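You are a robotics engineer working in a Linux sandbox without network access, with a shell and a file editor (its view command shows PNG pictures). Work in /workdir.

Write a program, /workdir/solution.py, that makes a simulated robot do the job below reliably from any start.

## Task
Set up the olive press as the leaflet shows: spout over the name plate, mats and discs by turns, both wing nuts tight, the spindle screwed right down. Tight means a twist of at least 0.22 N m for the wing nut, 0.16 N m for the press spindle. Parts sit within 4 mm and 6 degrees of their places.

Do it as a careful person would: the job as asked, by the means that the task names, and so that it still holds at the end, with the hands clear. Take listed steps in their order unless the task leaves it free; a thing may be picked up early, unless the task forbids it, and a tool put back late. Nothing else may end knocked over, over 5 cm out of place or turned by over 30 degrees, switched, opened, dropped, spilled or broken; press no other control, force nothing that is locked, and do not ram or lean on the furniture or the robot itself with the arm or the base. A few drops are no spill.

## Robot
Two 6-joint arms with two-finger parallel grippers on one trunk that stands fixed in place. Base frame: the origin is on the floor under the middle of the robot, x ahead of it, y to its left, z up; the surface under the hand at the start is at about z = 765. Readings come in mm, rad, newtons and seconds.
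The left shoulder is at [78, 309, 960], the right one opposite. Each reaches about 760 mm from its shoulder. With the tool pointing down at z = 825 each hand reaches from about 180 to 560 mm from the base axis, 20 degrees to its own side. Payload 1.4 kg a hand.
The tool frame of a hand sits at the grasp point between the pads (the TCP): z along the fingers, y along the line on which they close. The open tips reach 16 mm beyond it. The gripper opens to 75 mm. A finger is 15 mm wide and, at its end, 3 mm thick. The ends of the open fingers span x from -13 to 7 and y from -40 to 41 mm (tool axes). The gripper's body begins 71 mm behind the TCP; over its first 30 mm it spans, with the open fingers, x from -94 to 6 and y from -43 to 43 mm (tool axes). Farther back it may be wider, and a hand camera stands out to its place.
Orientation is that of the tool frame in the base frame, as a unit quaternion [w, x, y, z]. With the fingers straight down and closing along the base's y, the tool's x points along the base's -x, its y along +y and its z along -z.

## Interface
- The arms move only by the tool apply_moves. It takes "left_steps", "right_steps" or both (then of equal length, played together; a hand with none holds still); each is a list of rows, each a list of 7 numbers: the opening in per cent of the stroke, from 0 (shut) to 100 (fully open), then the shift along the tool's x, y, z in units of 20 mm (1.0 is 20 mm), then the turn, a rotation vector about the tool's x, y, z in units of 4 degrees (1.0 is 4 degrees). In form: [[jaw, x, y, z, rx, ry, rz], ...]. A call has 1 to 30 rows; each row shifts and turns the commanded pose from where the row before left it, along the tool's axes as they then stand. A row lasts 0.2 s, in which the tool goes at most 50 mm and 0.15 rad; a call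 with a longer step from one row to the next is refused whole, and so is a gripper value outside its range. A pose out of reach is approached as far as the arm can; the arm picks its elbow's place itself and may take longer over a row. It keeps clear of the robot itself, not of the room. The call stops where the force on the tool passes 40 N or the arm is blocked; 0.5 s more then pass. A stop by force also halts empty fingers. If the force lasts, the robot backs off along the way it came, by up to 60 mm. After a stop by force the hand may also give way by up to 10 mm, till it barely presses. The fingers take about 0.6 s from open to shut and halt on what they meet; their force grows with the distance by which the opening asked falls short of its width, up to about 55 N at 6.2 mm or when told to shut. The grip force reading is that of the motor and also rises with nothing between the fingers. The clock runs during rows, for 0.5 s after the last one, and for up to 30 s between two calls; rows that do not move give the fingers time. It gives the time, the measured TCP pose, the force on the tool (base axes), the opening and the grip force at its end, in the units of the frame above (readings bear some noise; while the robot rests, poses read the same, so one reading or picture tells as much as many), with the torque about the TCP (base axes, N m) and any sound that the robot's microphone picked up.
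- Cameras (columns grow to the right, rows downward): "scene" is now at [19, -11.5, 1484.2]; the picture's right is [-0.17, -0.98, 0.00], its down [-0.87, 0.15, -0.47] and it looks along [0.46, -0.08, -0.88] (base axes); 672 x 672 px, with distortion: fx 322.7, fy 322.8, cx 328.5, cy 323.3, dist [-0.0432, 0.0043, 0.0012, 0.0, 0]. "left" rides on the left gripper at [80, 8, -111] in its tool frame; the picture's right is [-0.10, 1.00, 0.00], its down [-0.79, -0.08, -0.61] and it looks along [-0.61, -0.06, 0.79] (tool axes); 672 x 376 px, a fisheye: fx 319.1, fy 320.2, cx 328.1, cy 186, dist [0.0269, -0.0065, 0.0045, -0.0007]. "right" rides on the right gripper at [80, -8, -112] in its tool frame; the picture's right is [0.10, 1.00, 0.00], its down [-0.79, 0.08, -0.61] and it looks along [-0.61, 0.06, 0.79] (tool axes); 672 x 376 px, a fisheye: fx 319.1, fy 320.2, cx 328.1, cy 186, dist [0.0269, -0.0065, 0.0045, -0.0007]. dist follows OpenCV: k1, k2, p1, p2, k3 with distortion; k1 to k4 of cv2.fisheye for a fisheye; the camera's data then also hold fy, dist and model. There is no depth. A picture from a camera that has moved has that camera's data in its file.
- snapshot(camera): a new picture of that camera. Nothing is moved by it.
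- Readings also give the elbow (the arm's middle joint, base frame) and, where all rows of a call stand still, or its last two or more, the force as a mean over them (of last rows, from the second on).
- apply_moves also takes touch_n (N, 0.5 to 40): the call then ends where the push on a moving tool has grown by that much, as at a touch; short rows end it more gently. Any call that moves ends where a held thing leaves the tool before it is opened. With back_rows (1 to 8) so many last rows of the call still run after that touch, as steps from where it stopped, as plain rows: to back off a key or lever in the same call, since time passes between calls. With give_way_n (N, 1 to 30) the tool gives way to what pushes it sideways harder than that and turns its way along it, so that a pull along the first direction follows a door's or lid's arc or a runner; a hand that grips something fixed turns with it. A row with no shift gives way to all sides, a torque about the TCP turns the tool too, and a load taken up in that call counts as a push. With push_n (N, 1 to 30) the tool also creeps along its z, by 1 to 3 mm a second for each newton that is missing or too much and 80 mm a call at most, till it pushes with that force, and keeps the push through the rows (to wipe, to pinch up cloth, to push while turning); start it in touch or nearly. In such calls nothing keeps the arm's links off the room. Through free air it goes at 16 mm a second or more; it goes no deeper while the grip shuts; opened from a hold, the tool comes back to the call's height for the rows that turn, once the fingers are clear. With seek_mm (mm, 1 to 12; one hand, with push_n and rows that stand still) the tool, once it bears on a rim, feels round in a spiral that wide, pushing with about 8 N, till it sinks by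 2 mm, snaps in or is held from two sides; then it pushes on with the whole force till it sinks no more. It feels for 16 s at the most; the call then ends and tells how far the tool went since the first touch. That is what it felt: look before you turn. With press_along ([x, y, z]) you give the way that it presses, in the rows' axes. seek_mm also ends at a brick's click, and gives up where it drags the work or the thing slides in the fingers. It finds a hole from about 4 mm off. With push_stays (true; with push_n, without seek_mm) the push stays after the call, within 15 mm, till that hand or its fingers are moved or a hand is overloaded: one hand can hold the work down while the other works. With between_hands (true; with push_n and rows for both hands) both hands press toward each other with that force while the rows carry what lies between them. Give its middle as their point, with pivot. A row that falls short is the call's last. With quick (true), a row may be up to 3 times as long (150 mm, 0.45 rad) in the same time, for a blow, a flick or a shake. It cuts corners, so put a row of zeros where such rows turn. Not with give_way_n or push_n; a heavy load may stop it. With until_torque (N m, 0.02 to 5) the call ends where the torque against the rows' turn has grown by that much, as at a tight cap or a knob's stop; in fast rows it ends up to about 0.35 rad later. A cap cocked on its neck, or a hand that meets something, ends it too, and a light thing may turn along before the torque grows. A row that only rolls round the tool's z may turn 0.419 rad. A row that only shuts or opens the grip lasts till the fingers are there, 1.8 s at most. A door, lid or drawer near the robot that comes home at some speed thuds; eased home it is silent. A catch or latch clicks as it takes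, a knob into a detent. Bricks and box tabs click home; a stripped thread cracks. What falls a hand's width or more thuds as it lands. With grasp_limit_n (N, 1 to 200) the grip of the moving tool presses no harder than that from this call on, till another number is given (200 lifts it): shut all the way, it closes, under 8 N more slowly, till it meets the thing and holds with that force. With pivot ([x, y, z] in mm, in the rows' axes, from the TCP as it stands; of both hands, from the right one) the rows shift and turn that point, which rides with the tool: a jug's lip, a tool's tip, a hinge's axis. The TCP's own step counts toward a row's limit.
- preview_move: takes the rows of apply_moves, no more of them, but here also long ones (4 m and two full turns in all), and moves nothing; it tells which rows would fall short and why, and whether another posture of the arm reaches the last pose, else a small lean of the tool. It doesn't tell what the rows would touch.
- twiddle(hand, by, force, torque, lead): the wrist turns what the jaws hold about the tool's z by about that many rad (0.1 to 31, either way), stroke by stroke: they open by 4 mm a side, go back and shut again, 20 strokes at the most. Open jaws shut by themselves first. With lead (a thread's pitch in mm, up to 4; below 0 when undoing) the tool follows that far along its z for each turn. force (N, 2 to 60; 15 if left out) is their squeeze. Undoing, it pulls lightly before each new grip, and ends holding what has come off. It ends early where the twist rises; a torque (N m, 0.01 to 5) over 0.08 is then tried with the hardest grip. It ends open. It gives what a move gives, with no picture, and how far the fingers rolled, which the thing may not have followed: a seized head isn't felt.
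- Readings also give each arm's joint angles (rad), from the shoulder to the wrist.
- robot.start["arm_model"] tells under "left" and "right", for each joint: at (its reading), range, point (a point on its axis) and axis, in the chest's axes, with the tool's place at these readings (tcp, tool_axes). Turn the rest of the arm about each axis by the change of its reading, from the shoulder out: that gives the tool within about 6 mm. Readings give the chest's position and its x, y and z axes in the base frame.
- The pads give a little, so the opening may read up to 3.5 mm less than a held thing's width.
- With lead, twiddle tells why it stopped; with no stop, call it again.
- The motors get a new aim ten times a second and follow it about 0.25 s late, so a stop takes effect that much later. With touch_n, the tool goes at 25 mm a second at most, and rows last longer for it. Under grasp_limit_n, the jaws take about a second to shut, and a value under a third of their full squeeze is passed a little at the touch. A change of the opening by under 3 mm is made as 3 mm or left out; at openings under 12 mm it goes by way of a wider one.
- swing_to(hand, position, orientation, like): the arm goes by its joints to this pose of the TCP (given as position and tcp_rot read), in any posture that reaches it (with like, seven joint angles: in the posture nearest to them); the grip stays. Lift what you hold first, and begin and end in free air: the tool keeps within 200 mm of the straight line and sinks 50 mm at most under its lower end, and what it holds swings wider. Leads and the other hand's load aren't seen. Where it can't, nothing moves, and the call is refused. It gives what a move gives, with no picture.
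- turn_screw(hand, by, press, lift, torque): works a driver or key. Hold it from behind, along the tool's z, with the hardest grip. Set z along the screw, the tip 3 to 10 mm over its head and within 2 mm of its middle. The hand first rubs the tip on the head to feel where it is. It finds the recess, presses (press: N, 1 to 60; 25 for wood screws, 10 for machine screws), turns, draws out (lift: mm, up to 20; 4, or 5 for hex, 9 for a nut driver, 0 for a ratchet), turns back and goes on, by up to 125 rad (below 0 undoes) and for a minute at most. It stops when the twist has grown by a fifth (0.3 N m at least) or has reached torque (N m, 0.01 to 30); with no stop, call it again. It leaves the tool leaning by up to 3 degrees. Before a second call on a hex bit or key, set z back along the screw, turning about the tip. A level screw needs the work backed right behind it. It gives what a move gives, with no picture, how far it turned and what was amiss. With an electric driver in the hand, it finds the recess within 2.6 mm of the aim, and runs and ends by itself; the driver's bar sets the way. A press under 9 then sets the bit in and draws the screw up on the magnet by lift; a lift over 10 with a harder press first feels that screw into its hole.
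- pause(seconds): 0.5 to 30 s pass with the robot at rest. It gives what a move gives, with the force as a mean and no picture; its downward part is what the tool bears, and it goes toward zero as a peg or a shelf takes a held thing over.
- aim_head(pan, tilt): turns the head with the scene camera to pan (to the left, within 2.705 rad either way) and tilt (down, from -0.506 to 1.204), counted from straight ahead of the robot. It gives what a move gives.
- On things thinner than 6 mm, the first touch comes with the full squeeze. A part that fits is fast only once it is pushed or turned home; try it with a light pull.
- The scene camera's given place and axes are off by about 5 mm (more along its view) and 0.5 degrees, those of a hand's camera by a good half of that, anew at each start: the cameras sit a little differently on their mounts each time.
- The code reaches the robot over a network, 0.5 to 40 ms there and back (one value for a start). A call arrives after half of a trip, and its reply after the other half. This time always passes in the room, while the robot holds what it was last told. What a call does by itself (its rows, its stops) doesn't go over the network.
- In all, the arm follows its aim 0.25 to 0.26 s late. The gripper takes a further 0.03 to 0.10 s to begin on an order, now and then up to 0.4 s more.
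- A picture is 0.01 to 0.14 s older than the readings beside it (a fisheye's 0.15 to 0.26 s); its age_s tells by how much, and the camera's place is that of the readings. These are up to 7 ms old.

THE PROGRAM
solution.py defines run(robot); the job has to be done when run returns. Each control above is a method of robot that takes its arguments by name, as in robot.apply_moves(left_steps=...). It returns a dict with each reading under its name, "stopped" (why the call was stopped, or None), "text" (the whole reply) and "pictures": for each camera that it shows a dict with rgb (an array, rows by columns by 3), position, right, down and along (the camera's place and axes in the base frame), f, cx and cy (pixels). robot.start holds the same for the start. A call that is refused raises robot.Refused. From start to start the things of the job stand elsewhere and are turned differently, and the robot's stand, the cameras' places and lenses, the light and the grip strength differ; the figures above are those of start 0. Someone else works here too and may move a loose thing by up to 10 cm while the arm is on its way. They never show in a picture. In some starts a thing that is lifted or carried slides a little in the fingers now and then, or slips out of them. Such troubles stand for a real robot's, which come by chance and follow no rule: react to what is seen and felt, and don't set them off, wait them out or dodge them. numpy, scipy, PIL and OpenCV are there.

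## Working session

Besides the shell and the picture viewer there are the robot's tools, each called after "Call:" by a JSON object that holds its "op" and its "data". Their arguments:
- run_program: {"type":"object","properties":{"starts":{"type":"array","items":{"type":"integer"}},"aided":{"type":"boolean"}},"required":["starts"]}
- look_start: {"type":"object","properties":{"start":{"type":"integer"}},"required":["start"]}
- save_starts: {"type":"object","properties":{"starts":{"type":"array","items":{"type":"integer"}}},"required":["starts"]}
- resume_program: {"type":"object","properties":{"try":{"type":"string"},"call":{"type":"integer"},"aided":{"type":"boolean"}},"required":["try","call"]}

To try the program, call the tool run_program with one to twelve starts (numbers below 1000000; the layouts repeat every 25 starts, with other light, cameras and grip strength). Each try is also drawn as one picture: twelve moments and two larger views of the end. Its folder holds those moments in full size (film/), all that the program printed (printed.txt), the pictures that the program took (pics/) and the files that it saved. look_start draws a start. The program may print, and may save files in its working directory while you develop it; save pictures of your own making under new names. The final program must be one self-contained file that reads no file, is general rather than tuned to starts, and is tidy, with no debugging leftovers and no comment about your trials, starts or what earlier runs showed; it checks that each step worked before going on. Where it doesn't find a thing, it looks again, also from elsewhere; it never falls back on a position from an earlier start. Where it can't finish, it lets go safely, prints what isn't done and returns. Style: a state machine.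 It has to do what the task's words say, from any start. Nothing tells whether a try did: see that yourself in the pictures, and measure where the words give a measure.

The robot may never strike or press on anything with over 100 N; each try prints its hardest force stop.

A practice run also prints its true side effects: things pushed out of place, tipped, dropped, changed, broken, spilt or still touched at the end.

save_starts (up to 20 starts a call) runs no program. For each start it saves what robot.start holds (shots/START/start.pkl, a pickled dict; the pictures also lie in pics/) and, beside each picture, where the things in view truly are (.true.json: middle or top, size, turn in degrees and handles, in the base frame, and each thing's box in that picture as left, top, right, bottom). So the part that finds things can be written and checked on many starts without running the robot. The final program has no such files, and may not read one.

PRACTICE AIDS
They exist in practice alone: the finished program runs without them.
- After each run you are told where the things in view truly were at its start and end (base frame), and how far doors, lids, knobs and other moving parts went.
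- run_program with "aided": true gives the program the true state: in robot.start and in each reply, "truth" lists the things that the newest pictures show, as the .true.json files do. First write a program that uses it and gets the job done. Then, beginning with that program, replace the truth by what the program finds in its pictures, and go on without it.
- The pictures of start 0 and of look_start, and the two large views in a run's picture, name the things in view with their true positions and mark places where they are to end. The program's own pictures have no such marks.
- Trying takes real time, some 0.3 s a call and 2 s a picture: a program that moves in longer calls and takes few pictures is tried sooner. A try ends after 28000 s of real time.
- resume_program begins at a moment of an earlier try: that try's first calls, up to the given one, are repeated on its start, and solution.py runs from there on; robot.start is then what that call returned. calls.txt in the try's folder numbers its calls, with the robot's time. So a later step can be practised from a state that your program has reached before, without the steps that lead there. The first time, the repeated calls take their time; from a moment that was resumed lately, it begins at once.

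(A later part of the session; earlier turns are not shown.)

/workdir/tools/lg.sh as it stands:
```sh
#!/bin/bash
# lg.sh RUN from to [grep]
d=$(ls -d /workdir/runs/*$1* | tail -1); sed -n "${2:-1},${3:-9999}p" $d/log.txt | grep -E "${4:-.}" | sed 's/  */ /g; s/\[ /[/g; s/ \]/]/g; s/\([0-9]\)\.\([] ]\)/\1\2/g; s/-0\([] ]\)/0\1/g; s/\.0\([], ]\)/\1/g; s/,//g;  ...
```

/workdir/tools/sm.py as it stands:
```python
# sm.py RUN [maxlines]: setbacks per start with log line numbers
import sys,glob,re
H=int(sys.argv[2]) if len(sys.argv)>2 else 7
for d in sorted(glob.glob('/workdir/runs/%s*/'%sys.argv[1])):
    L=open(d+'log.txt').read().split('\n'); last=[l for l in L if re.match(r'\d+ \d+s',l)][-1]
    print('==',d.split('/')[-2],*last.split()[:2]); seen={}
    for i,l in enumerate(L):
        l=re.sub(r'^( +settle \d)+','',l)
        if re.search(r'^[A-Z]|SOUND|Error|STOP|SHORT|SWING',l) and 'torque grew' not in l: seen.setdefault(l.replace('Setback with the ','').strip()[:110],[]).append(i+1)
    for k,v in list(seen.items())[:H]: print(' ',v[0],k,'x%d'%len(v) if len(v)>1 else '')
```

Call:
{"op": "run_program", "data": {"starts": [181,184,189,190,192,193,197,198,191,180]}}

```text
start 181: the program ran to its end; ended at 3204 s after 1270 calls; force stops 0; side effects: none; picture: runs/044_start181/film.png
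truly, at the start (base frame, mm): olive press base middle [511.0, -60.0, 846.0], turned -90.0 degrees; oil pan middle [332.0, 228.0, 783.0], turned -20.0 degrees; centre pin middle [330.0, 122.0, 809.0], turned -90.0 degrees; steel disc middle [520.0, 128.0, 787.0], turned -90.0 degrees; filled olive mat middle [420.0, 127.0, 791.0], turned -90.0 degrees; steel disc middle [430.0, 227.0, 787.0], turned -90.0 degrees; filled olive mat middle [525.0, 228.0, 791.0], turned -90.0 degrees; filled olive mat middle [426.0, -238.0, 791.0], turned -91.0 degrees; cross beam middle [330.0, -306.0, 791.0], turned -91.0 degrees; pressing block middle [632.0, -361.0, 778.0], turned -59.0 degrees; wing nut middle [443.0, -323.0, 784.0], turned 30.0 degrees; wing nut middle [422.0, -412.0, 784.0], turned 166.0 degrees; press spindle middle [577.0, -231.0, 786.0], turned -59.0 degrees; press part tray middle [430.0, -308.0, 780.0], turned -91.0 degrees; press part tray middle [425.0, 192.0, 778.0], turned -90.0 degrees; wire napkin holder middle [630.0, 545.0, 811.0], turned 166.0 degrees
truly, at the end (base frame, mm): olive press base middle [511.0, -60.0, 846.0], turned -90.0 degrees; oil pan middle [497.0, -60.0, 807.0], turned -89.0 degrees; steel disc middle [510.0, -59.0, 844.0], turned -108.0 degrees; filled olive mat middle [511.0, -58.0, 835.0], turned -147.0 degrees; steel disc middle [512.0, -59.0, 826.0], turned -152.0 degrees; filled olive mat middle [510.0, -60.0, 853.0], turned -69.0 degrees; filled olive mat middle [512.0, -59.0, 817.0], turned -30.0 degrees; cross beam middle [511.0, -60.0, 907.0], turned -90.0 degrees; pressing block middle [511.0, -59.0, 873.0], turned -76.0 degrees; wing nut middle [511.0, 15.0, 928.0], turned 26.0 degrees; wing nut middle [511.0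, -135.0, 928.0], turned -123.0 degrees; press spindle middle [511.0, -60.0, 918.0], turned 111.0 degrees; press part tray middle [430.0, -308.0, 780.0], turned -91.0 degrees; press part tray middle [425.0, 192.0, 778.0], turned -90.0 degrees; wire napkin holder middle [630.0, 545.0, 811.0], turned 166.0 degrees; white napkin middle [630.0, 545.0, 778.0], its own corners [[723.0, 600.0, 777.0], [717.0, 602.0, 778.0], [718.0, 597.0, 779.0], [718.0, 595.0, 780.0]], 27% lying open
The press is set up.

start 184: the program ran to its end; ended at 3154 s after 1243 calls; force stops 0; side effects: none; picture: runs/044_start184/film.png
truly, at the start (base frame, mm): olive press base middle [508.0, -62.0, 846.0], turned -91.0 degrees; oil pan middle [338.0, 225.0, 783.0], turned -20.0 degrees; centre pin middle [337.0, 119.0, 809.0], turned -90.0 degrees; steel disc middle [527.0, 126.0, 787.0], turned -90.0 degrees; filled olive mat middle [427.0, 125.0, 791.0], turned -90.0 degrees; steel disc middle [436.0, 225.0, 787.0], turned -90.0 degrees; filled olive mat middle [531.0, 226.0, 791.0], turned -90.0 degrees; filled olive mat middle [426.0, -238.0, 791.0], turned -91.0 degrees; cross beam middle [286.0, -375.0, 788.0], turned 89.0 degrees; pressing block middle [638.0, -355.0, 778.0], turned 172.0 degrees; wing nut middle [412.0, -327.0, 784.0], turned 35.0 degrees; wing nut middle [415.0, -397.0, 784.0], turned -134.0 degrees; press spindle middle [531.0, -250.0, 803.0], turned -81.0 degrees; press part tray middle [430.0, -308.0, 780.0], turned -91.0 degrees; press part tray middle [431.0, 190.0, 778.0], turned -90.0 degrees; wire napkin holder middle [630.0, 545.0, 811.0], turned 166.0 degrees
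truly, at the end (base frame, mm): olive press base middle [508.0, -62.0, 846.0], turned -91.0 degrees; oil pan middle [493.0, -62.0, 807.0], turned -93.0 degrees; steel disc middle [507.0, -63.0, 826.0], turned -143.0 degrees; filled olive mat middle [508.0, -62.0, 835.0], turned -143.0 degrees; steel disc middle [509.0, -62.0, 844.0], turned -28.0 degrees; filled olive mat middle [508.0, -63.0, 853.0], turned 169.0 degrees; filled olive mat middle [508.0, -62.0, 817.0], turned -35.0 degrees; cross beam middle [508.0, -62.0, 907.0], turned -92.0 degrees; pressing block middle [507.0, -62.0, 873.0], turned -107.0 degrees; wing nut middle [510.0, 13.0, 928.0], turned 19.0 degrees; wing nut middle [507.0, -137.0, 928.0], turned -163.0 degrees; press spindle middle [508.0, -62.0, 918.0], turned -110.0 degrees; press part tray middle [430.0, -308.0, 780.0], turned -91.0 degrees; press part tray middle [431.0, 190.0, 778.0], turned -90.0 degrees; wire napkin holder middle [630.0, 545.0, 811.0], turned 166.0 degrees; white napkin middle [630.0, 545.0, 778.0], its own corners [[723.0, 600.0, 777.0], [717.0, 602.0, 778.0], [718.0, 597.0, 779.0], [718.0, 595.0, 780.0]], 27% lying open
The press is set up.

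start 189: the program ran to its end; ended at 3154 s after 1214 calls; force stops 0; side effects: none; picture: runs/044_start189/film.png
truly, at the start (base frame, mm): olive press base middle [511.0, -60.0, 846.0], turned -90.0 degrees; oil pan middle [339.0, 231.0, 783.0], turned -18.0 degrees; centre pin middle [341.0, 125.0, 809.0], turned -88.0 degrees; steel disc middle [530.0, 137.0, 787.0], turned -88.0 degrees; filled olive mat middle [430.0, 133.0, 791.0], turned -88.0 degrees; steel disc middle [437.0, 234.0, 787.0], turned -88.0 degrees; filled olive mat middle [532.0, 237.0, 791.0], turned -88.0 degrees; filled olive mat middle [426.0, -238.0, 791.0], turned -91.0 degrees; cross beam middle [330.0, -306.0, 791.0], turned -91.0 degrees; pressing block middle [628.0, -360.0, 778.0], turned 161.0 degrees; wing nut middle [391.0, -316.0, 784.0], turned 151.0 degrees; wing nut middle [406.0, -408.0, 785.0], turned -86.0 degrees; press spindle middle [570.0, -215.0, 786.0], turned -54.0 degrees; press part tray middle [430.0, -308.0, 780.0], turned -91.0 degrees; press part tray middle [433.0, 198.0, 778.0], turned -88.0 degrees; wire napkin holder middle [630.0, 545.0, 811.0], turned 166.0 degrees
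truly, at the end (base frame, mm): olive press base middle [511.0, -60.0, 846.0], turned -90.0 degrees; oil pan middle [496.0, -60.0, 807.0], turned -88.0 degrees; steel disc middle [511.0, -60.0, 844.0], turned -107.0 degrees; filled olive mat middle [511.0, -60.0, 835.0], turned -98.0 degrees; steel disc middle [512.0, -59.0, 826.0], turned -165.0 degrees; filled olive mat middle [512.0, -60.0, 853.0], turned 172.0 degrees; filled olive mat middle [511.0, -59.0, 817.0], turned -38.0 degrees; cross beam middle [511.0, -61.0, 907.0], turned -90.0 degrees; pressing block middle [511.0, -59.0, 873.0], turned -138.0 degrees; wing nut middle [511.0, 15.0, 928.0], turned -171.0 degrees; wing nut middle [511.0, -135.0, 928.0], turned 16.0 degrees; press spindle middle [511.0, -61.0, 918.0], turned 115.0 degrees; press part tray middle [430.0, -308.0, 780.0], turned -91.0 degrees; press part tray middle [433.0, 198.0, 778.0], turned -88.0 degrees; wire napkin holder middle [630.0, 545.0, 811.0], turned 166.0 degrees; white napkin middle [630.0, 545.0, 778.0], its own corners [[723.0, 600.0, 777.0], [717.0, 602.0, 778.0], [718.0, 597.0, 779.0], [718.0, 595.0, 780.0]], 27% lying open
The press is set up.

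start 190: the program ran to its end; ended at 3080 s after 1241 calls; force stops 0; side effects: none; picture: runs/044_start190/film.png
truly, at the start (base frame, mm): olive press base middle [511.0, -60.0, 846.0], turned -90.0 degrees; oil pan middle [341.0, 227.0, 783.0], turned -19.0 degrees; centre pin middle [340.0, 121.0, 809.0], turned -89.0 degrees; steel disc middle [530.0, 128.0, 787.0], turned -89.0 degrees; filled olive mat middle [430.0, 127.0, 791.0], turned -89.0 degrees; steel disc middle [439.0, 227.0, 787.0], turned -89.0 degrees; filled olive mat middle [534.0, 228.0, 791.0], turned -89.0 degrees; filled olive mat middle [426.0, -238.0, 791.0], turned -91.0 degrees; cross beam middle [350.0, -291.0, 791.0], turned 98.0 degrees; pressing block middle [529.0, -357.0, 786.0], turned -91.0 degrees; wing nut middle [415.0, -316.0, 784.0], turned -21.0 degrees; wing nut middle [429.0, -402.0, 784.0], turned -41.0 degrees; press spindle middle [556.0, -254.0, 803.0], turned 45.0 degrees; press part tray middle [430.0, -308.0, 780.0], turned -91.0 degrees; press part tray middle [434.0, 192.0, 778.0], turned -89.0 degrees
truly, at the end (base frame, mm): olive press base middle [510.0, -60.0, 846.0], turned -90.0 degrees; oil pan middle [495.0, -61.0, 807.0], turned -87.0 degrees; steel disc middle [510.0, -61.0, 844.0], turned -25.0 degrees; filled olive mat middle [509.0, -61.0, 835.0], turned -111.0 degrees; steel disc middle [510.0, -60.0, 826.0], turned 140.0 degrees; filled olive mat middle [509.0, -61.0, 853.0], turned -71.0 degrees; filled olive mat middle [509.0, -59.0, 817.0], turned -40.0 degrees; cross beam middle [510.0, -60.0, 907.0], turned 90.0 degrees; pressing block middle [509.0, -60.0, 873.0], turned 28.0 degrees; wing nut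 middle [510.0, 15.0, 928.0], turned 22.0 degrees; wing nut middle [511.0, -135.0, 928.0], turned 3.0 degrees; press spindle middle [510.0, -60.0, 918.0], turned 48.0 degrees; press part tray middle [430.0, -308.0, 780.0], turned -91.0 degrees; press part tray middle [434.0, 192.0, 778.0], turned -89.0 degrees; wire napkin holder middle [630.0, 545.0, 811.0], turned 166.0 degrees; white napkin middle [630.0, 545.0, 778.0], its own corners [[723.0, 600.0, 777.0], [717.0, 602.0, 778.0], [718.0, 597.0, 779.0], [718.0, 595.0, 780.0]], 27% lying open
The press is set up.

start 192: the program ran to its end; ended at 3135 s after 1224 calls; force stops 0; side effects: none; picture: runs/044_start192/film.png
truly, at the start (base frame, mm): olive press base middle [511.0, -60.0, 846.0], turned -90.0 degrees; oil pan middle [338.0, 232.0, 783.0], turned -22.0 degrees; centre pin middle [333.0, 126.0, 809.0], turned -92.0 degrees; steel disc middle [523.0, 125.0, 787.0], turned -92.0 degrees; filled olive mat middle [423.0, 128.0, 791.0], turned -92.0 degrees; steel disc middle [436.0, 228.0, 787.0], turned -92.0 degrees; filled olive mat middle [531.0, 225.0, 791.0], turned -92.0 degrees; filled olive mat middle [426.0, -238.0, 791.0], turned -91.0 degrees; cross beam middle [330.0, -306.0, 791.0], turned -91.0 degrees; pressing block middle [626.0, -346.0, 778.0], turned 173.0 degrees; wing nut middle [399.0, -311.0, 784.0], turned 95.0 degrees; wing nut middle [450.0, -358.0, 784.0], turned 7.0 degrees; press spindle middle [556.0, -231.0, 785.0], turned -167.0 degrees; press part tray middle [430.0, -308.0, 780.0], turned -91.0 degrees; press part tray middle [430.0, 193.0, 778.0], turned -92.0 degrees
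truly, at the end (base frame, mm): olive press base middle [511.0, -60.0, 846.0], turned -90.0 degrees; oil pan middle [496.0, -61.0, 807.0], turned -89.0 degrees; steel disc middle [512.0, -60.0, 844.0], turned -123.0 degrees; filled olive mat middle [511.0, -61.0, 835.0], turned -151.0 degrees; steel disc middle [511.0, -60.0, 826.0], turned -152.0 degrees; filled olive mat middle [512.0, -61.0, 853.0], turned 149.0 degrees; filled olive mat middle [511.0, -61.0, 817.0], turned -52.0 degrees; cross beam middle [512.0, -59.0, 907.0], turned -90.0 degrees; pressing block middle [511.0, -60.0, 873.0], turned -87.0 degrees; wing nut middle [511.0, -135.0, 928.0], turned 51.0 degrees; wing nut middle [511.0, 15.0, 928.0], turned 63.0 degrees; press spindle middle [512.0, -59.0, 918.0], turned 128.0 degrees; press part tray middle [430.0, -308.0, 780.0], turned -91.0 degrees; press part tray middle [430.0, 193.0, 778.0], turned -92.0 degrees; wire napkin holder middle [630.0, 545.0, 811.0], turned 166.0 degrees; white napkin middle [630.0, 545.0, 778.0], its own corners [[723.0, 600.0, 777.0], [717.0, 602.0, 778.0], [718.0, 597.0, 779.0], [718.0, 595.0, 780.0]], 27% lying open
The press is set up.

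start 193: the program ran to its end; ended at 3178 s after 1249 calls; force stops 0; side effects: none; picture: runs/044_start193/film.png
truly, at the start (base frame, mm): olive press base middle [511.0, -60.0, 846.0], turned -90.0 degrees; oil pan middle [339.0, 225.0, 783.0], turned -18.0 degrees; centre pin middle [340.0, 119.0, 809.0], turned -88.0 degrees; steel disc middle [530.0, 130.0, 787.0], turned -88.0 degrees; filled olive mat middle [430.0, 127.0, 791.0], turned -88.0 degrees; steel disc middle [437.0, 227.0, 787.0], turned -88.0 degrees; filled olive mat middle [532.0, 230.0, 791.0], turned -88.0 degrees; filled olive mat middle [423.0, -239.0, 791.0], turned -90.0 degrees; cross beam middle [307.0, -378.0, 790.0], turned 100.0 degrees; pressing block middle [607.0, -342.0, 778.0], turned -148.0 degrees; wing nut middle [383.0, -319.0, 784.0], turned -75.0 degrees; wing nut middle [383.0, -405.0, 784.0], turned 115.0 degrees; press spindle middle [548.0, -224.0, 803.0], turned 127.0 degrees; press part tray middle [433.0, 192.0, 778.0], turned -88.0 degrees; press part tray middle [428.0, -309.0, 780.0], turned -90.0 degrees
truly, at the end (base frame, mm): olive press base middle [511.0, -60.0, 846.0], turned -90.0 degrees; oil pan middle [497.0, -60.0, 807.0], turned -90.0 degrees; steel disc middle [512.0, -61.0, 844.0], turned -159.0 degrees; filled olive mat middle [512.0, -60.0, 835.0], turned -58.0 degrees; steel disc middle [511.0, -60.0, 826.0], turned 156.0 degrees; filled olive mat middle [512.0, -60.0, 853.0], turned 173.0 degrees; filled olive mat middle [511.0, -62.0, 817.0], turned -31.0 degrees; cross beam middle [510.0, -60.0, 907.0], turned -90.0 degrees; pressing block middle [511.0, -60.0, 873.0], turned -58.0 degrees; wing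 nut middle [511.0, 15.0, 928.0], turned 21.0 degrees; wing nut middle [511.0, -135.0, 928.0], turned -125.0 degrees; press spindle middle [510.0, -60.0, 918.0], turned -140.0 degrees; press part tray middle [428.0, -309.0, 780.0], turned -90.0 degrees; press part tray middle [433.0, 191.0, 778.0], turned -88.0 degrees; wire napkin holder middle [630.0, 545.0, 811.0], turned 166.0 degrees; white napkin middle [630.0, 545.0, 778.0], its own corners [[723.0, 600.0, 777.0], [717.0, 602.0, 778.0], [718.0, 597.0, 779.0], [718.0, 595.0, 780.0]], 27% lying open
The press is set up.

start 197: the program ran to its end; ended at 3133 s after 1229 calls; force stops 0; side effects: none; picture: runs/044_start197/film.png
truly, at the start (base frame, mm): olive press base middle [511.0, -60.0, 846.0], turned -90.0 degrees; oil pan middle [349.0, 230.0, 783.0], turned -21.0 degrees; centre pin middle [345.0, 124.0, 809.0], turned -91.0 degrees; steel disc middle [535.0, 125.0, 787.0], turned -91.0 degrees; filled olive mat middle [435.0, 127.0, 791.0], turned -91.0 degrees; steel disc middle [447.0, 227.0, 787.0], turned -91.0 degrees; filled olive mat middle [542.0, 225.0, 791.0], turned -91.0 degrees; filled olive mat middle [426.0, -238.0, 791.0], turned -91.0 degrees; cross beam middle [330.0, -306.0, 791.0], turned -91.0 degrees; pressing block middle [544.0, -335.0, 786.0], turned 2.0 degrees; wing nut middle [407.0, -340.0, 784.0], turned -49.0 degrees; wing nut middle [467.0, -372.0, 784.0], turned 1.0 degrees; press spindle middle [575.0, -219.0, 786.0], turned -80.0 degrees; press part tray middle [430.0, -308.0, 780.0], turned -91.0 degrees; press part tray middle [441.0, 192.0, 778.0], turned -91.0 degrees; wire napkin holder middle [630.0, 545.0, 811.0], turned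 166.0 degrees
truly, at the end (base frame, mm): olive press base middle [511.0, -60.0, 846.0], turned -90.0 degrees; oil pan middle [497.0, -60.0, 807.0], turned -90.0 degrees; steel disc middle [512.0, -60.0, 826.0], turned -120.0 degrees; filled olive mat middle [511.0, -60.0, 835.0], turned -163.0 degrees; steel disc middle [513.0, -61.0, 844.0], turned 180.0 degrees; filled olive mat middle [511.0, -60.0, 853.0], turned 171.0 degrees; filled olive mat middle [512.0, -59.0, 817.0], turned -13.0 degrees; cross beam middle [511.0, -60.0, 907.0], turned -91.0 degrees; pressing block middle [512.0, -59.0, 873.0], turned 101.0 degrees; wing nut middle [511.0, -135.0, 928.0], turned 8.0 degrees; wing nut middle [511.0, 15.0, 928.0], turned 24.0 degrees; press spindle middle [511.0, -60.0, 918.0], turned 132.0 degrees; press part tray middle [430.0, -308.0, 780.0], turned -91.0 degrees; press part tray middle [441.0, 192.0, 778.0], turned -91.0 degrees; wire napkin holder middle [630.0, 545.0, 811.0], turned 166.0 degrees; white napkin middle [630.0, 545.0, 778.0], its own corners [[723.0, 600.0, 777.0], [717.0, 602.0, 778.0], [718.0, 597.0, 779.0], [718.0, 595.0, 780.0]], 27% lying open
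The press is set up.

start 198: the program ran to its end; ended at 3296 s after 1270 calls; force stops 0; side effects: none; picture: runs/044_start198/film.png
truly, at the start (base frame, mm): olive press base middle [511.0, -60.0, 846.0], turned -90.0 degrees; oil pan middle [338.0, 238.0, 783.0], turned -17.0 degrees; centre pin middle [341.0, 132.0, 809.0], turned -87.0 degrees; steel disc middle [531.0, 146.0, 787.0], turned -87.0 degrees; filled olive mat middle [431.0, 141.0, 791.0], turned -87.0 degrees; steel disc middle [436.0, 242.0, 787.0], turned -87.0 degrees; filled olive mat middle [531.0, 246.0, 791.0], turned -87.0 degrees; filled olive mat middle [426.0, -238.0, 791.0], turned -91.0 degrees; cross beam middle [348.0, -403.0, 789.0], turned -83.0 degrees; pressing block middle [632.0, -329.0, 778.0], turned 118.0 degrees; wing nut middle [477.0, -324.0, 784.0], turned 104.0 degrees; wing nut middle [414.0, -407.0, 784.0], turned -80.0 degrees; press spindle middle [531.0, -250.0, 803.0], turned -81.0 degrees; press part tray middle [430.0, -308.0, 780.0], turned -91.0 degrees; press part tray middle [433.0, 206.0, 778.0], turned -87.0 degrees; wire napkin holder middle [630.0, 545.0, 811.0], turned 166.0 degrees
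truly, at the end (base frame, mm): olive press base middle [511.0, -60.0, 846.0], turned -90.0 degrees; oil pan middle [496.0, -60.0, 807.0], turned -90.0 degrees; steel disc middle [512.0, -60.0, 844.0], turned -71.0 degrees; filled olive mat middle [513.0, -60.0, 835.0], turned -72.0 degrees; steel disc middle [512.0, -60.0, 826.0], turned -158.0 degrees; filled olive mat middle [512.0, -61.0, 853.0], turned 163.0 degrees; filled olive mat middle [510.0, -61.0, 817.0], turned -142.0 degrees; cross beam middle [510.0, -60.0, 907.0], turned 90.0 degrees; pressing block middle [512.0, -60.0, 873.0], turned -141.0 degrees; wing nut middle [511.0, 15.0, 928.0], turned -155.0 degrees; wing nut middle [511.0, -135.0, 928.0], turned 54.0 degrees; press spindle middle [510.0, -60.0, 918.0], turned -100.0 degrees; press part tray middle [430.0, -311.0, 780.0], turned -91.0 degrees; press part tray middle [433.0, 206.0, 778.0], turned -87.0 degrees; wire napkin holder middle [630.0, 545.0, 811.0], turned 166.0 degrees; white napkin middle [630.0, 545.0, 778.0], its own corners [[723.0, 600.0, 777.0], [717.0, 602.0, 778.0], [718.0, 597.0, 779.0], [718.0, 595.0, 780.0]], 27% lying open
The press is set up.

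start 191: the program ran to its end; ended at 3556 s after 1417 calls; force stops 0; side effects: none; picture: runs/044_start191/film.png
truly, at the start (base frame, mm): olive press base middle [552.0, -14.0, 846.0], turned -89.0 degrees; oil pan middle [358.0, 249.0, 784.0], turned -98.0 degrees; centre pin middle [378.0, 175.0, 809.0], turned -91.0 degrees; steel disc middle [568.0, 175.0, 787.0], turned -91.0 degrees; filled olive mat middle [469.0, 178.0, 791.0], turned -91.0 degrees; steel disc middle [481.0, 277.0, 787.0], turned -91.0 degrees; filled olive mat middle [576.0, 275.0, 791.0], turned -91.0 degrees; filled olive mat middle [476.0, -188.0, 791.0], turned -91.0 degrees; cross beam middle [340.0, -275.0, 789.0], turned 75.0 degrees; pressing block middle [579.0, -307.0, 786.0], turned -91.0 degrees; wing nut middle [492.0, -263.0, 784.0], turned 58.0 degrees; wing nut middle [479.0, -326.0, 784.0], turned 9.0 degrees; press spindle middle [581.0, -200.0, 803.0], turned -81.0 degrees; press part tray middle [480.0, -258.0, 780.0], turned -91.0 degrees; press part tray middle [475.0, 243.0, 778.0], turned -91.0 degrees
truly, at the end (base frame, mm): olive press base middle [552.0, -13.0, 846.0], turned -89.0 degrees; oil pan middle [537.0, -14.0, 807.0], turned -89.0 degrees; steel disc middle [553.0, -14.0, 844.0], turned -129.0 degrees; filled olive mat middle [553.0, -13.0, 835.0], turned -148.0 degrees; steel disc middle [553.0, -14.0, 826.0], turned -141.0 degrees; filled olive mat middle [552.0, -15.0, 853.0], turned -163.0 degrees; filled olive mat middle [552.0, -14.0, 817.0], turned -32.0 degrees; cross beam middle [552.0, -14.0, 907.0], turned 91.0 degrees; pressing block middle [552.0, -13.0, 873.0], turned 20.0 degrees; wing nut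 middle [553.0, -88.0, 928.0], turned 6.0 degrees; wing nut middle [551.0, 62.0, 928.0], turned 22.0 degrees; press spindle middle [552.0, -14.0, 918.0], turned -89.0 degrees; press part tray middle [480.0, -258.0, 780.0], turned -91.0 degrees; press part tray middle [475.0, 243.0, 778.0], turned -91.0 degrees
The press is set up.

start 180: the program ran to its end; ended at 3196 s after 1283 calls; force stops 0; side effects: none; picture: runs/044_start180/film.png
truly, at the start (base frame, mm): olive press base middle [545.0, -6.0, 846.0], turned -90.0 degrees; oil pan middle [381.0, 277.0, 783.0], turned -20.0 degrees; centre pin middle [380.0, 171.0, 809.0], turned -90.0 degrees; steel disc middle [570.0, 176.0, 787.0], turned -90.0 degrees; filled olive mat middle [470.0, 176.0, 791.0], turned -90.0 degrees; steel disc middle [479.0, 276.0, 787.0], turned -90.0 degrees; filled olive mat middle [574.0, 276.0, 791.0], turned -90.0 degrees; filled olive mat middle [476.0, -188.0, 791.0], turned -91.0 degrees; cross beam middle [375.0, -366.0, 788.0], turned 92.0 degrees; pressing block middle [579.0, -307.0, 786.0], turned -91.0 degrees; wing nut middle [465.0, -266.0, 784.0], turned -21.0 degrees; wing nut middle [485.0, -343.0, 784.0], turned 92.0 degrees; press spindle middle [581.0, -200.0, 803.0], turned -81.0 degrees; press part tray middle [475.0, 241.0, 778.0], turned -90.0 degrees; press part tray middle [480.0, -258.0, 780.0], turned -91.0 degrees
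truly, at the end (base frame, mm): olive press base middle [545.0, -6.0, 846.0], turned -89.0 degrees; oil pan middle [530.0, -7.0, 807.0], turned -90.0 degrees; steel disc middle [545.0, -7.0, 844.0], turned -119.0 degrees; filled olive mat middle [545.0, -7.0, 835.0], turned -129.0 degrees; steel disc middle [546.0, -7.0, 826.0], turned -152.0 degrees; filled olive mat middle [545.0, -6.0, 853.0], turned -29.0 degrees; filled olive mat middle [545.0, -6.0, 817.0], turned -31.0 degrees; cross beam middle [545.0, -5.0, 907.0], turned -90.0 degrees; pressing block middle [544.0, -6.0, 873.0], turned 19.0 degrees; wing nut middle [544.0, 69.0, 928.0], turned 72.0 degrees; wing nut middle [545.0, -81.0, 928.0], turned -171.0 degrees; press spindle middle [545.0, -5.0, 918.0], turned -120.0 degrees; press part tray middle [480.0, -258.0, 780.0], turned -91.0 degrees; press part tray middle [475.0, 241.0, 778.0], turned -90.0 degrees
The press is set up.
```

```bash
cd /workdir; python tools/sm.py 044 | cut -c1-230 | head -120
```

```text
== 044_start180 1279 6333s
  477 The press is set up. 
== 044_start181 1266 6706s
  93 disc: it sits 5.9 mm and 2.8 degrees off. 
  124 STOP 284 stopped in row 10 (right hand): the held thing left the tool; the commanded pose is now the measured  
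  125 block: stopped in row 10 (right hand): the held thing left the tool; the commanded pose is now the measured on 
  261 SWING 648 [0.5 2.  6.2] None 
  498 The press is set up. 
== 044_start184 1239 6296s
  26 STOP 36 stopped in row 6 (left hand): the held thing left the tool; the commanded pose is now the measured one 
  27 pan: stopped in row 6 (left hand): the held thing left the tool; the commanded pose is now the measured one. 
  98 STOP 211 stopped in row 6 (left hand): the held thing left the tool; the commanded pose is now the measured on 
  99 disc: stopped in row 6 (left hand): the held thing left the tool; the commanded pose is now the measured one. 
  484 The press is set up. 
== 044_start189 1210 6296s
  464 The press is set up. 
== 044_start190 1237 6495s
  120 STOP 282 stopped in row 6 (left hand): the held thing left the tool; the commanded pose is now the measured on 
  121 beam: stopped in row 6 (left hand): the held thing left the tool; the commanded pose is now the measured one. 
  484 The press is set up. 
== 044_start191 1413 7218s
  534 The press is set up. 
== 044_start192 1220 5514s
  464 The press is set up. 
== 044_start193 1245 6643s
  160 nut: something is in the fingers' way. 
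  357 STOP 936 stopped in row 15 (right hand): the held thing left the tool; the commanded pose is now the measured  
  472 The press is set up. 
== 044_start197 1225 6265s
  466 The press is set up. 
== 044_start198 1267 6632s
  129 nut: it is not where it was. 
  254 nut: the fingers shut to 4 mm, not 41. 
  258 nut: it lies otherwise than it seemed. 
  262 nut: something is in the fingers' way. 
  499 The press is set up. 
```

View /workdir/runs/044_start191/film.png

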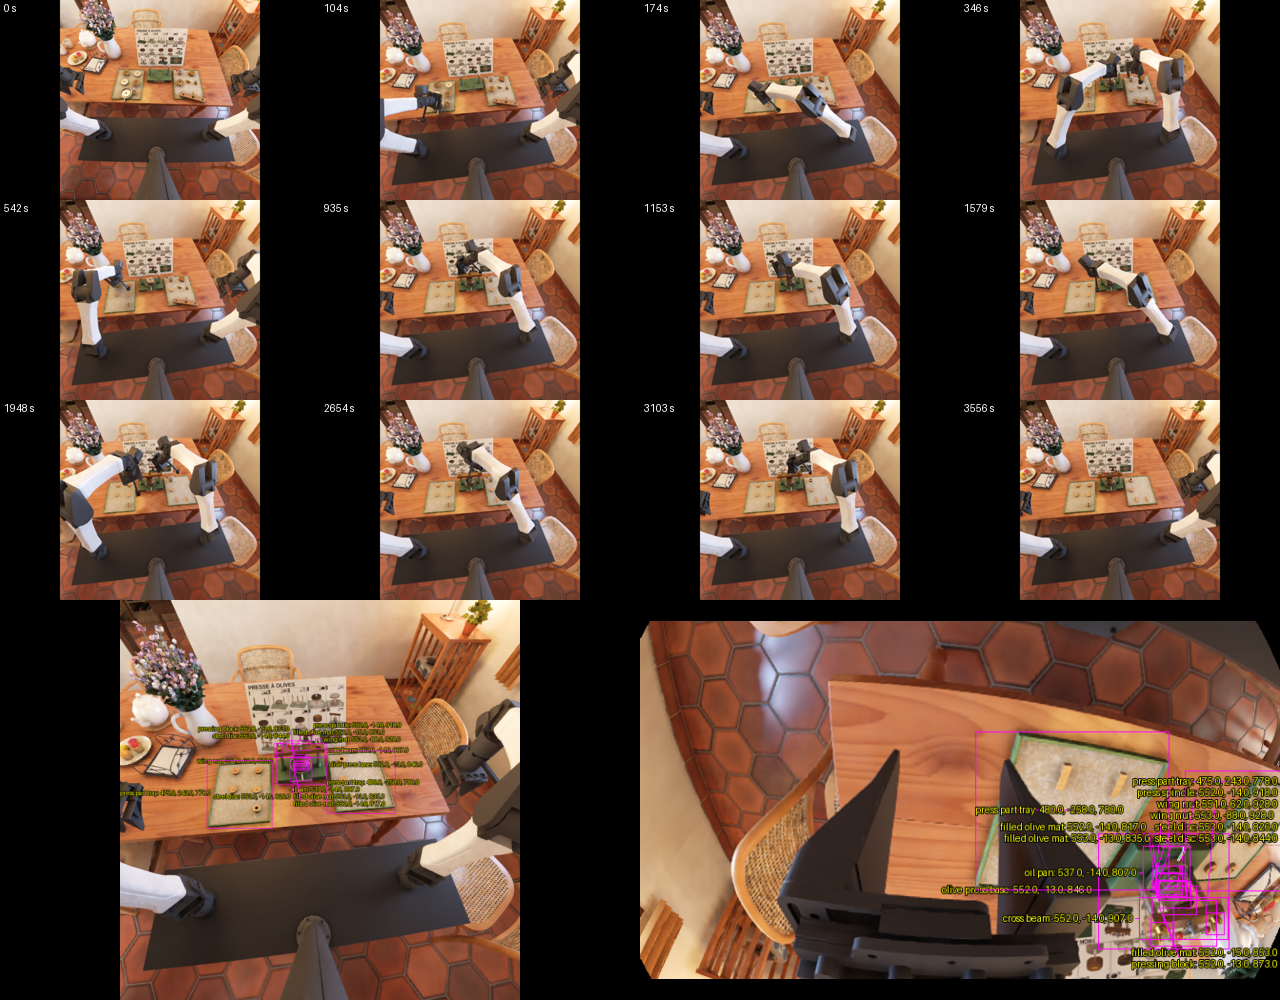

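```bash
cd /workdir; W=150 tools/lg.sh 044_start198 125 142; echo ...; W=150 tools/lg.sh 044_start198 245 290; echo; W=150 tools/lg.sh 044_start193 148 168;  echo ...; W=150 tools/lg.sh 044_start193 348 368
```

```text
 [57]l beam 0.66/74 d2.2/1.3 [507 -63.1 896.8] y-1 t0.8 
 [58]r beam 0.66/83 d0.7/1.4 [507.5 -62.8 896.5] y0 t0.3 
300 1501s PICK nut right w19 o35 p40 h-59
 [59]r nut 0.11/53 d0.0/0 [410.9 -408.7 773.1] y-80 t0.7 LOW nut 0.11/53
Setback with the nut: it is not where it was.
307 1520s RECOVER nut 
307 1520s LOCATE nut 
 [60]r base 0.73/92 tray 0.68/98 tray 0.77/153 
311 1526s LOCATE nut 
 found nut [449.3 -378.5 789.1] y61 t135.2
311 1534s PICK nut right w19 o35 p40 h-54
 [61]r nut 0.76/54 d0.4/0.7 [473.5 -325.4 772.8] y-76 t0.7 
 closed 18.6 miss [-0.1 -1.6 0.9]
 [62]r nut 0.68/39 d0.6/0.6 [472.1 -325.5 794.6] y-76 t0.6 
321 1561s CARRY nut 
324 1585s FIT nut right w20 o36 p38 h64
 [63]r nut 0.68/40 d1.5/2.4 [503.7 7.8 929.8] y40 t1.7 
 [64]l nut 0.55/16 d0.6/0.1 [504 8.3 929.5] y40 t1.6 
...
 [91]l nut 0.59/61 d0.1/0.1 [507.8 13.2 916.3] y36 t0.1 LOW leaflet 0.20/91
613 3063s SCREW nut left w19 o35 p55 h13
 closed 18.8 miss [-0.8 -0.7 0.4]
 wind l 4 tz 0.32 open 18.4
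 wind l 4 tz 0.65 open 18.4
 wind l 4 tz 0.33 open 18.5
 wind l 2 tz 0.37 open 18.5
627 3144s PICK nut right w41 o57 p6 h-58
 [92]r nut 0.43/55 d3.9/3 [452.4 -379.5 787] y-118 t137.8 
Setback with the nut: the fingers shut to 4 mm not 41.
639 3180s RECOVER nut 
640 3190s PICK nut right w41 o57 p3 h-72
 [93]r nut 0.48/52 d6.3/4.9 [446.5 -377.4 786.3] y-113 t142.1 
Setback with the nut: it lies otherwise than it seemed.
643 3199s RECOVER nut 
643 3211s PICK nut right w41 o49 p28 h-21
 [94]r nut 0.44/45 d4.3/2.7 [442.9 -377 784] y-120 t140.8 
Setback with the nut: something is in the fingers' way.
651 3241s RECOVER nut 
651 3241s LOCATE nut 
 [95]r base 0.75/102 tray 0.00/0 tray 0.77/160 
655 3250s LOCATE nut 
 [96]r base 0.74/17 tray 0.58/90 tray 0.79/207 
658 3269s LOCATE nut 
 found nut [449.3 -378.5 772.9] y158 t4.2
658 3278s PICK nut right w19 o35 p21 h-48
 [97]r nut 0.72/55 d0.7/2 [449.9 -378.5 773.2] y-21 t2.6 
 closed 18.6 miss [0.2 -0.1 0.5]
 [98]r nut 0.60/43 d0.8/0.9 [448.8 -378.1 796.5] y-21 t2.3 
668 3303s CARRY nut 
670 3314s FIT nut right w20 o36 p24 h49
 [99]r nut 0.56/45 d1.4/0.6 [508.5 -137.1 937.1] y69 t0.2 
 [100]l nut 0.49/17 d0.9/0.2 [509.2 -136.5 936.7] y69 t0.1 
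 settle 4 lower True mouth [0 0 1] from [-0.3 1.9 3.6] to [0.2 -0.2 -0.1]
 wind r 60 tz -0.02 open 18.5
 thread False [507.5 -136.3 937.3] y10 t0.4
 [101]r nut 0.58/44 d1.1/1.8 [507.4 -136.2 934.7] y70 t1.7 
 [102]l nut 0.61/18 d0.7/0.3 [507.8 -135.8 934.2] y70 t2 
 settle 2 lower True mouth [0 0 1] from [-0.2 0.4 3.3] to [1.2 -1.4 -0.1]
 wind r 60 tz -0.01 open 18.5
 thread True [507.9 -136.7 925.2] y10 t0.5
698 3584s INSPECT nut 
 [103]l nut 0.54/35 d1.1/0.9 [508.3 -136.3 924.2] y11 t0.2 
 [104]r nut 0.63/55 d0.3/1.1 [508.2 -136.1 924.5] y11 t1 
 [105]r nut 0.72/55 d0.2/1.3 [508 -136.3 924.7] y10 t0.2 
706 3598s SCREW nut right w19 o35 p35 h34

 closed 40.3 miss [-0.1 0.6 0.3]
 wind r 101 tz 0.10 open 40.3
 [69]r nut 0.63/57 d0.4/1.4 [509.3 12.8 924.9] y59 t0.3 
378 1905s SCREW nut right w19 o35 p45 h83
 closed 18.7 miss [1.3 -1.1 -1.5]
 wind r 99 tz 0.08 open 18.7
 [70]r nut 0.60/66 d0.3/0.5 [508.9 12.7 924.2] y-40 t0.3 LOW leaflet 0.15/63
390 1965s SCREW nut right w41 o57 p55 h50
 closed 40.3 miss [-0.1 0.2 1]
 wind r 80 tz 0.08 open 40.3
 [71]r nut 0.65/58 d0.4/0.4 [509.4 12.7 923.9] y60 t0.2 
403 2026s SCREW nut right w19 o35 p45 h83
Setback with the nut: something is in the fingers' way.
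408 2039s RECOVER nut 
 [72]r nut 0.64/56 d0.5/0.3 [509 12.5 923.5] y61 t0.2 
411 2043s SCREW nut right w19 o35 p45 h83
 closed 18.7 miss [-0.2 2.7 0.2]
 wind r 101 tz 0.04 open 18.7
 [73]r nut 0.63/66 d0.7/0.5 [509.2 12.3 923.3] y-40 t0.3 LOW leaflet 0.15/63
422 2108s SCREW nut right w41 o57 p54 h51
 closed 40.3 miss [1.2 -1.8 0.6]
...
 closed 40.3 miss [0.7 -0.1 -0.5]
 wind r 71 tz 0.03 open 40.3
 [120]r nut 0.59/54 d0.3/0.8 [508.9 -137.2 917.3] y39 t0.1 
921 4753s SCREW nut right w19 o35 p25 h62
 closed 18.7 miss [-1 -0.7 -0.6]
 wind r 109 tz 0.09 open 18.7
 [121]r nut 0.60/60 d0.1/0.7 [508.8 -137.2 916.9] y-69 t0.2 
932 4808s SCREW nut right w41 o57 p30 h20
 closed 40.3 miss [0.2 -0.2 -0.6]
 STOP 936 stopped in row 15 (right hand): the held thing left the tool; the commanded pose is now the measured one
 [122]r nut 0.63/61 d0.2/59.7 [508.8 -137 916.8] y100 t0.3 
 [123]r nut 0.57/57 d0.1/0.5 [508.8 -137.2 916.8] y99 t0.1 
945 4860s SCREW nut right w19 o35 p30 h77
 closed 18.7 miss [0.7 0.6 1.2]
 wind r 4 tz 0.09 open 18.4
 wind r 4 tz 0.01 open 18.4
 wind r 4 tz 0.03 open 18.4
 wind r 4 tz 0.05 open 18.4
 wind r 4 tz 0.01 open 18.4
 wind r 4 tz 0.00 open 18.4
 wind r 4 tz 0.01 open 18.4
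```

```bash
cd /workdir; W=150 tools/lg.sh 044_start181 80 135; echo ...; W=150 tools/lg.sh 044_start181 252 275
```

```text
 [35]r mat 0.70/137 d0.8/1.2 [512 -62 828.9] y-10 t0.6 pin 0.72/35 [0.4 -0.3]
175 1019s PICK disc left w59 o75 p36 h19
 [36]l disc 0.74/81 d0.1/0.1 [521.9 124.9 784.6] y19 t0.8 
 closed 56.4 miss [-0.4 -0.9 0.8]
 [37]l disc 0.68/63 d0.5/1.1 [521.2 124.4 808.2] y18 t0.8 
186 1048s CARRY disc 
188 1064s FIT disc left w58 o74 p36 h-21
 [38]l disc 0.74/64 d1.8/0.5 [509.1 -63.9 885.4] y-20 t0.3 pin 0.70/23 [-0.1 0.2]
 [39]r disc 0.63/19 d0.7/0.2 [509.8 -64.2 885.2] y-20 t0.1 pin 0.51/13 [-1.2 0.6]
 settle 4 lower True mouth [-1.2 0.6 24.5] from [0.3 2 1.3] to [-1.1 -0.4 -0.7]
204 1122s INSPECT disc 
 [40]r disc 0.69/33 d3.1/0.3 [511.5 -61.2 843.8] y-20 t0.3 pin 0.52/8 [0.2 0.3]
 [41]l disc 0.52/69 d4.6/3.8 [513.8 -57.4 842.5] y-20 t4.1 pin 0.31/34 [0.3 0.3]
Setback with the disc: it sits 5.9 mm and 2.8 degrees off.
206 1126s RECOVER disc 
206 1133s PICK disc right w59 o75 p21 h-7
 [42]r disc 0.59/68 d0.5/1.3 [513.8 -56.9 842.7] y-9 t3.7 pin 0.45/32 [8.2 9.7]
 closed 58.9 miss [-1.3 -0.6 -1.1]
 [43]r disc 0.66/67 d5.5/4.1 [518.4 -58.2 885.1] y-9 t0.4 pin 0.47/12 [8.7 9.6]
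219 1179s CARRY disc 
221 1184s FIT disc right w58 o74 p21 h0
 [44]r disc 0.65/67 d0.6/0.2 [509.8 -62.3 882.3] y0 t0.6 pin 0.61/9 [9.4 9.7]
 [45]l disc 0.62/29 d0.4/0.1 [510.1 -62.2 882.1] y0 t0.5 pin 0.50/19 [8.2 9.7]
 settle 4 lower True mouth [8.2 9.7 25.7] from [-0.5 -1.7 1.3] to [1.4 -0.1 1.4]
237 1255s INSPECT disc 
 [46]l disc 0.71/46 d3.3/0.4 [510.2 -61.7 842.2] y0 t0.4 pin 0.59/21 [0.5 0.7]
 [47]r disc 0.66/69 d0.4/0.3 [510.4 -61.9 842.1] y0 t0.5 pin 0.42/29 [0.3 1.4]
239 1261s PICK mat left w59 o75 p35 h-81
 [48]l mat 0.78/160 d0.2/0.1 [527.4 225.1 784.9] y-81 t0.1 
 closed 58.3 miss [-0.2 -0.5 -0.3]
 [49]l mat 0.61/144 d1.0/0.4 [525 225.5 807.6] y-81 t0.5 LOW leaflet 0.21/64
250 1293s CARRY mat 
252 1313s FIT mat left w60 o75 p35 h-60
 [50]l mat 0.54/143 d1.9/0.6 [510.2 -62 885.6] y-60 t0.8 pin 0.59/18 [-0.1 1.7]
 [51]r mat 0.56/24 d0.3/0.1 [510.4 -62.2 885.6] y-60 t0.8 pin 0.68/11 [-0.2 1.9]
 settle 4 lower True mouth [-0.2 1.9 23.5] from [0.7 0.4 3.4] to [0 -0.3 -0.9]
268 1387s INSPECT mat 
 [52]r mat 0.50/70 d0.3/0.6 [512.1 -63.5 846.3] y-60 t0.6 
 [53]l mat 0.72/146 d1.2/0.8 [511.3 -64 847.1] y-60 t0.4 pin 0.68/25 [-1 0.2]
270 1392s PICK block right w55 o71 p30 h-30
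 [54]r block 0.72/119 d0.7/0.3 [631.7 -364.2 764] y-30 t0.5 
 closed 54.6 miss [-0.6 -1.6 -2.6]
 [55]r block 0.66/87 d2.2/0.5 [632.2 -364.3 787.4] y-30 t0.2 
282 1428s CARRY block 
 STOP 284 stopped in row 10 (right hand): the held thing left the tool; the commanded pose is now the measured one
Setback with the block: stopped in row 10 (right hand): the held thing left the tool; the commanded pose is now the measured one.
284 1439s RECOVER block 
285 1440s LOCATE block 
 [56]r base 0.62/210 tray 0.70/32 tray 0.70/139 pin 0.63/14 [-1 0.3]
289 1445s LOCATE block 
 found block [628.3 -315.4 767.2] y0 t0.3
289 1447s PICK block right w55 o71 p25 h20
 [57]r block 0.66/121 d3.8/0.3 [630.2 -318.3 765.5] y20 t0.3 
 closed 54.9 miss [0 -1.1 0.1]
 [58]r block 0.69/93 d1.4/0.1 [631.9 -318.4 788.3] y20 t0.3 
300 1474s CARRY block 
...
 wind r 81 tz 0.01 open 40.3
 [96]r nut 0.67/47 d0.5/0.6 [513.1 12.4 916.8] y60 t0.2 
627 3095s SCREW nut right w19 o35 p45 h83
 closed 18.9 miss [0.9 0 -0.8]
 wind r 100 tz 0.09 open 18.9
 [97]r nut 0.55/63 d0.2/2 [512.8 12.3 916.5] y-42 t0.3 LOW leaflet 0.11/54
640 3169s SCREW nut right w41 o57 p55 h50
 closed 40.3 miss [-0.2 -1.6 -0.4]
 wind r 78 tz -0.02 open 40.3
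 SWING 648 [0.5 2 6.2] None
 [98]r nut 0.65/48 d0.2/2.2 [512.8 12.4 916.1] y62 t0.2 LOW leaflet 0.19/62
651 3224s SCREW nut right w19 o35 p45 h83
 closed 18.9 miss [0 0.8 0.7]
 STOP 655 stopped in row 7 (right hand): the torque grew by the amount asked; the commanded pose is now the measured one
 wind r 4 tz 0.29 open 18.6
 wind r 4 tz 0.47 open 18.6
 wind r 3 tz 0.41 open 18.6
 wind r 2 tz 0.40 open 18.6
 wind r 2 tz 0.45 open 18.9
 wind r 2 tz 0.41 open 19.2
 wind r 2 tz 0.37 open 19.2
 wind r 2 tz 0.33 open 19.2
674 3366s PICK nut right w19 o35 p2 h-125
 [99]r nut 0.53/48 d0.3/1.3 [420.9 -413.8 772] y-15 t2 
```

```bash
cd /workdir; cat tmp/srch.py; cat tools/lk.py | head -30
```

```text
# srch.py RUN call name first last
exec(open('/workdir/tools/st.py').read())
import time
def replay(run,call,name,a,b):
    job=state(run,call,'recover'); L=logs(run); W=job.world
    body=job.part
    if body in W.bodies: job.lose(body)
    else: job.seek([body])
    for i in range(a,b+1):
        d=L[i]; v=View(dict(d['pic'],rgb=cv2.imdecode(d['pic']['rgb'],1))); v.T=d['T']; v.free=np.unpackbits(d['free']).reshape(v.free.shape)
        t=time.time(); job.search.add(v); n=len(W.bodies); job.search.find(name,1,1 if i<b else .05)
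        if len(W.bodies)>n:
            f=W.bodies[-1]; t1=time.time(); c,legs=job.plan(f)
            print(run,call,'view',i-a+1,name,apply(f.T,(0,0,HEIGHT.get(name,20)/2)),'y%.0f t%.0f'%(np.degrees(yaw_of(f.T)),tilt_of(f.T)),'%.0fs plan %.0fs'%(t1-t,time.time()-t1),'%.0f'%c,[(desc(*x),desc(*y),round(tilt_of(y[0].body.T)),y[0].rises[0]) for x,y in legs],flush=True); return
    print(run,call,'none')
if __name__=='__main__':
    import re
    for d in sorted(glob.glob('/workdir/runs/%s/'%sys.argv[1])):
        run=d.split('/')[-2]; lines=open(d+'log.txt').read().split('\n'); S=pickle.load(open(d+'states.pkl','rb'))
        for j,l in enumerate(lines):
            m=re.match(r'Setback with the (%s): (DROPPED|stopped.*left the tool)'%sys.argv[2],l)
            if not m: continue
            call=int(lines[j+1].split()[0]); ids=[]; old=''
            if (call,'recover') not in S: continue
            for x in lines[j+2:]:
                if x.startswith('  found') or x.startswith('Setback') or 'PICK' in x: old=x; break
                ids+=re.findall(r'^  \[(\d+)\]',x)
            if not ids: continue
            tr=[t for i in ids for t in logs(run)[int(i)]['truth'] or [] if m.group(1) in t['name'] and 'spindle' not in t['name'].replace(m.group(1),'x') or m.group(1)=='spindle' and 'spindle' in t['name']]
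            print('   old',len(ids),old.strip()[:60],'TRUE',{(*t['centre'],t['tilt']) for t in tr if m.group(1)!='pin' or t['name']=='centre pin'})
            replay(run,call,m.group(1),int(ids[0]),int(ids[-1]))
# lk.py RUN i,i,i cols scale [radius [body]] : logged looks with overlay
exec(open('/workdir/tools/dev.py').read())
L=logs(sys.argv[1]); ims=[]
for i in map(int,sys.argv[2].split(',')):
    d=L[i]; v=View(dict(d['pic'],rgb=cv2.imdecode(d['pic']['rgb'],1))); B=[]
    if 'T' in d:
        v.T=d['T']; v.free=np.unpackbits(d['free']).reshape(v.free.shape); B=[Body(n,SHAPES[n],T) for n,T in d['bodies']]
    crop=None
    if len(sys.argv)>5:
        p=apply(d['tool'],[0,0,15]) if 'tool' in d else np.array([480,-60,800.])
        if len(sys.argv)>6: p=min((b.p for b in B if b.name==sys.argv[6]),key=lambda q:np.linalg.norm(q-p))+HEIGHT.get(sys.argv[6],20)/2*UP
        crop=(v.project(p),float(sys.argv[5]))
    ims.append(draw(v,B if not os.environ.get('RAW') else [],scale=float(sys.argv[4]),crop=crop,label='%d %s'%(i,d.get('tag',''))))
sheet(ims,int(sys.argv[3]))
```

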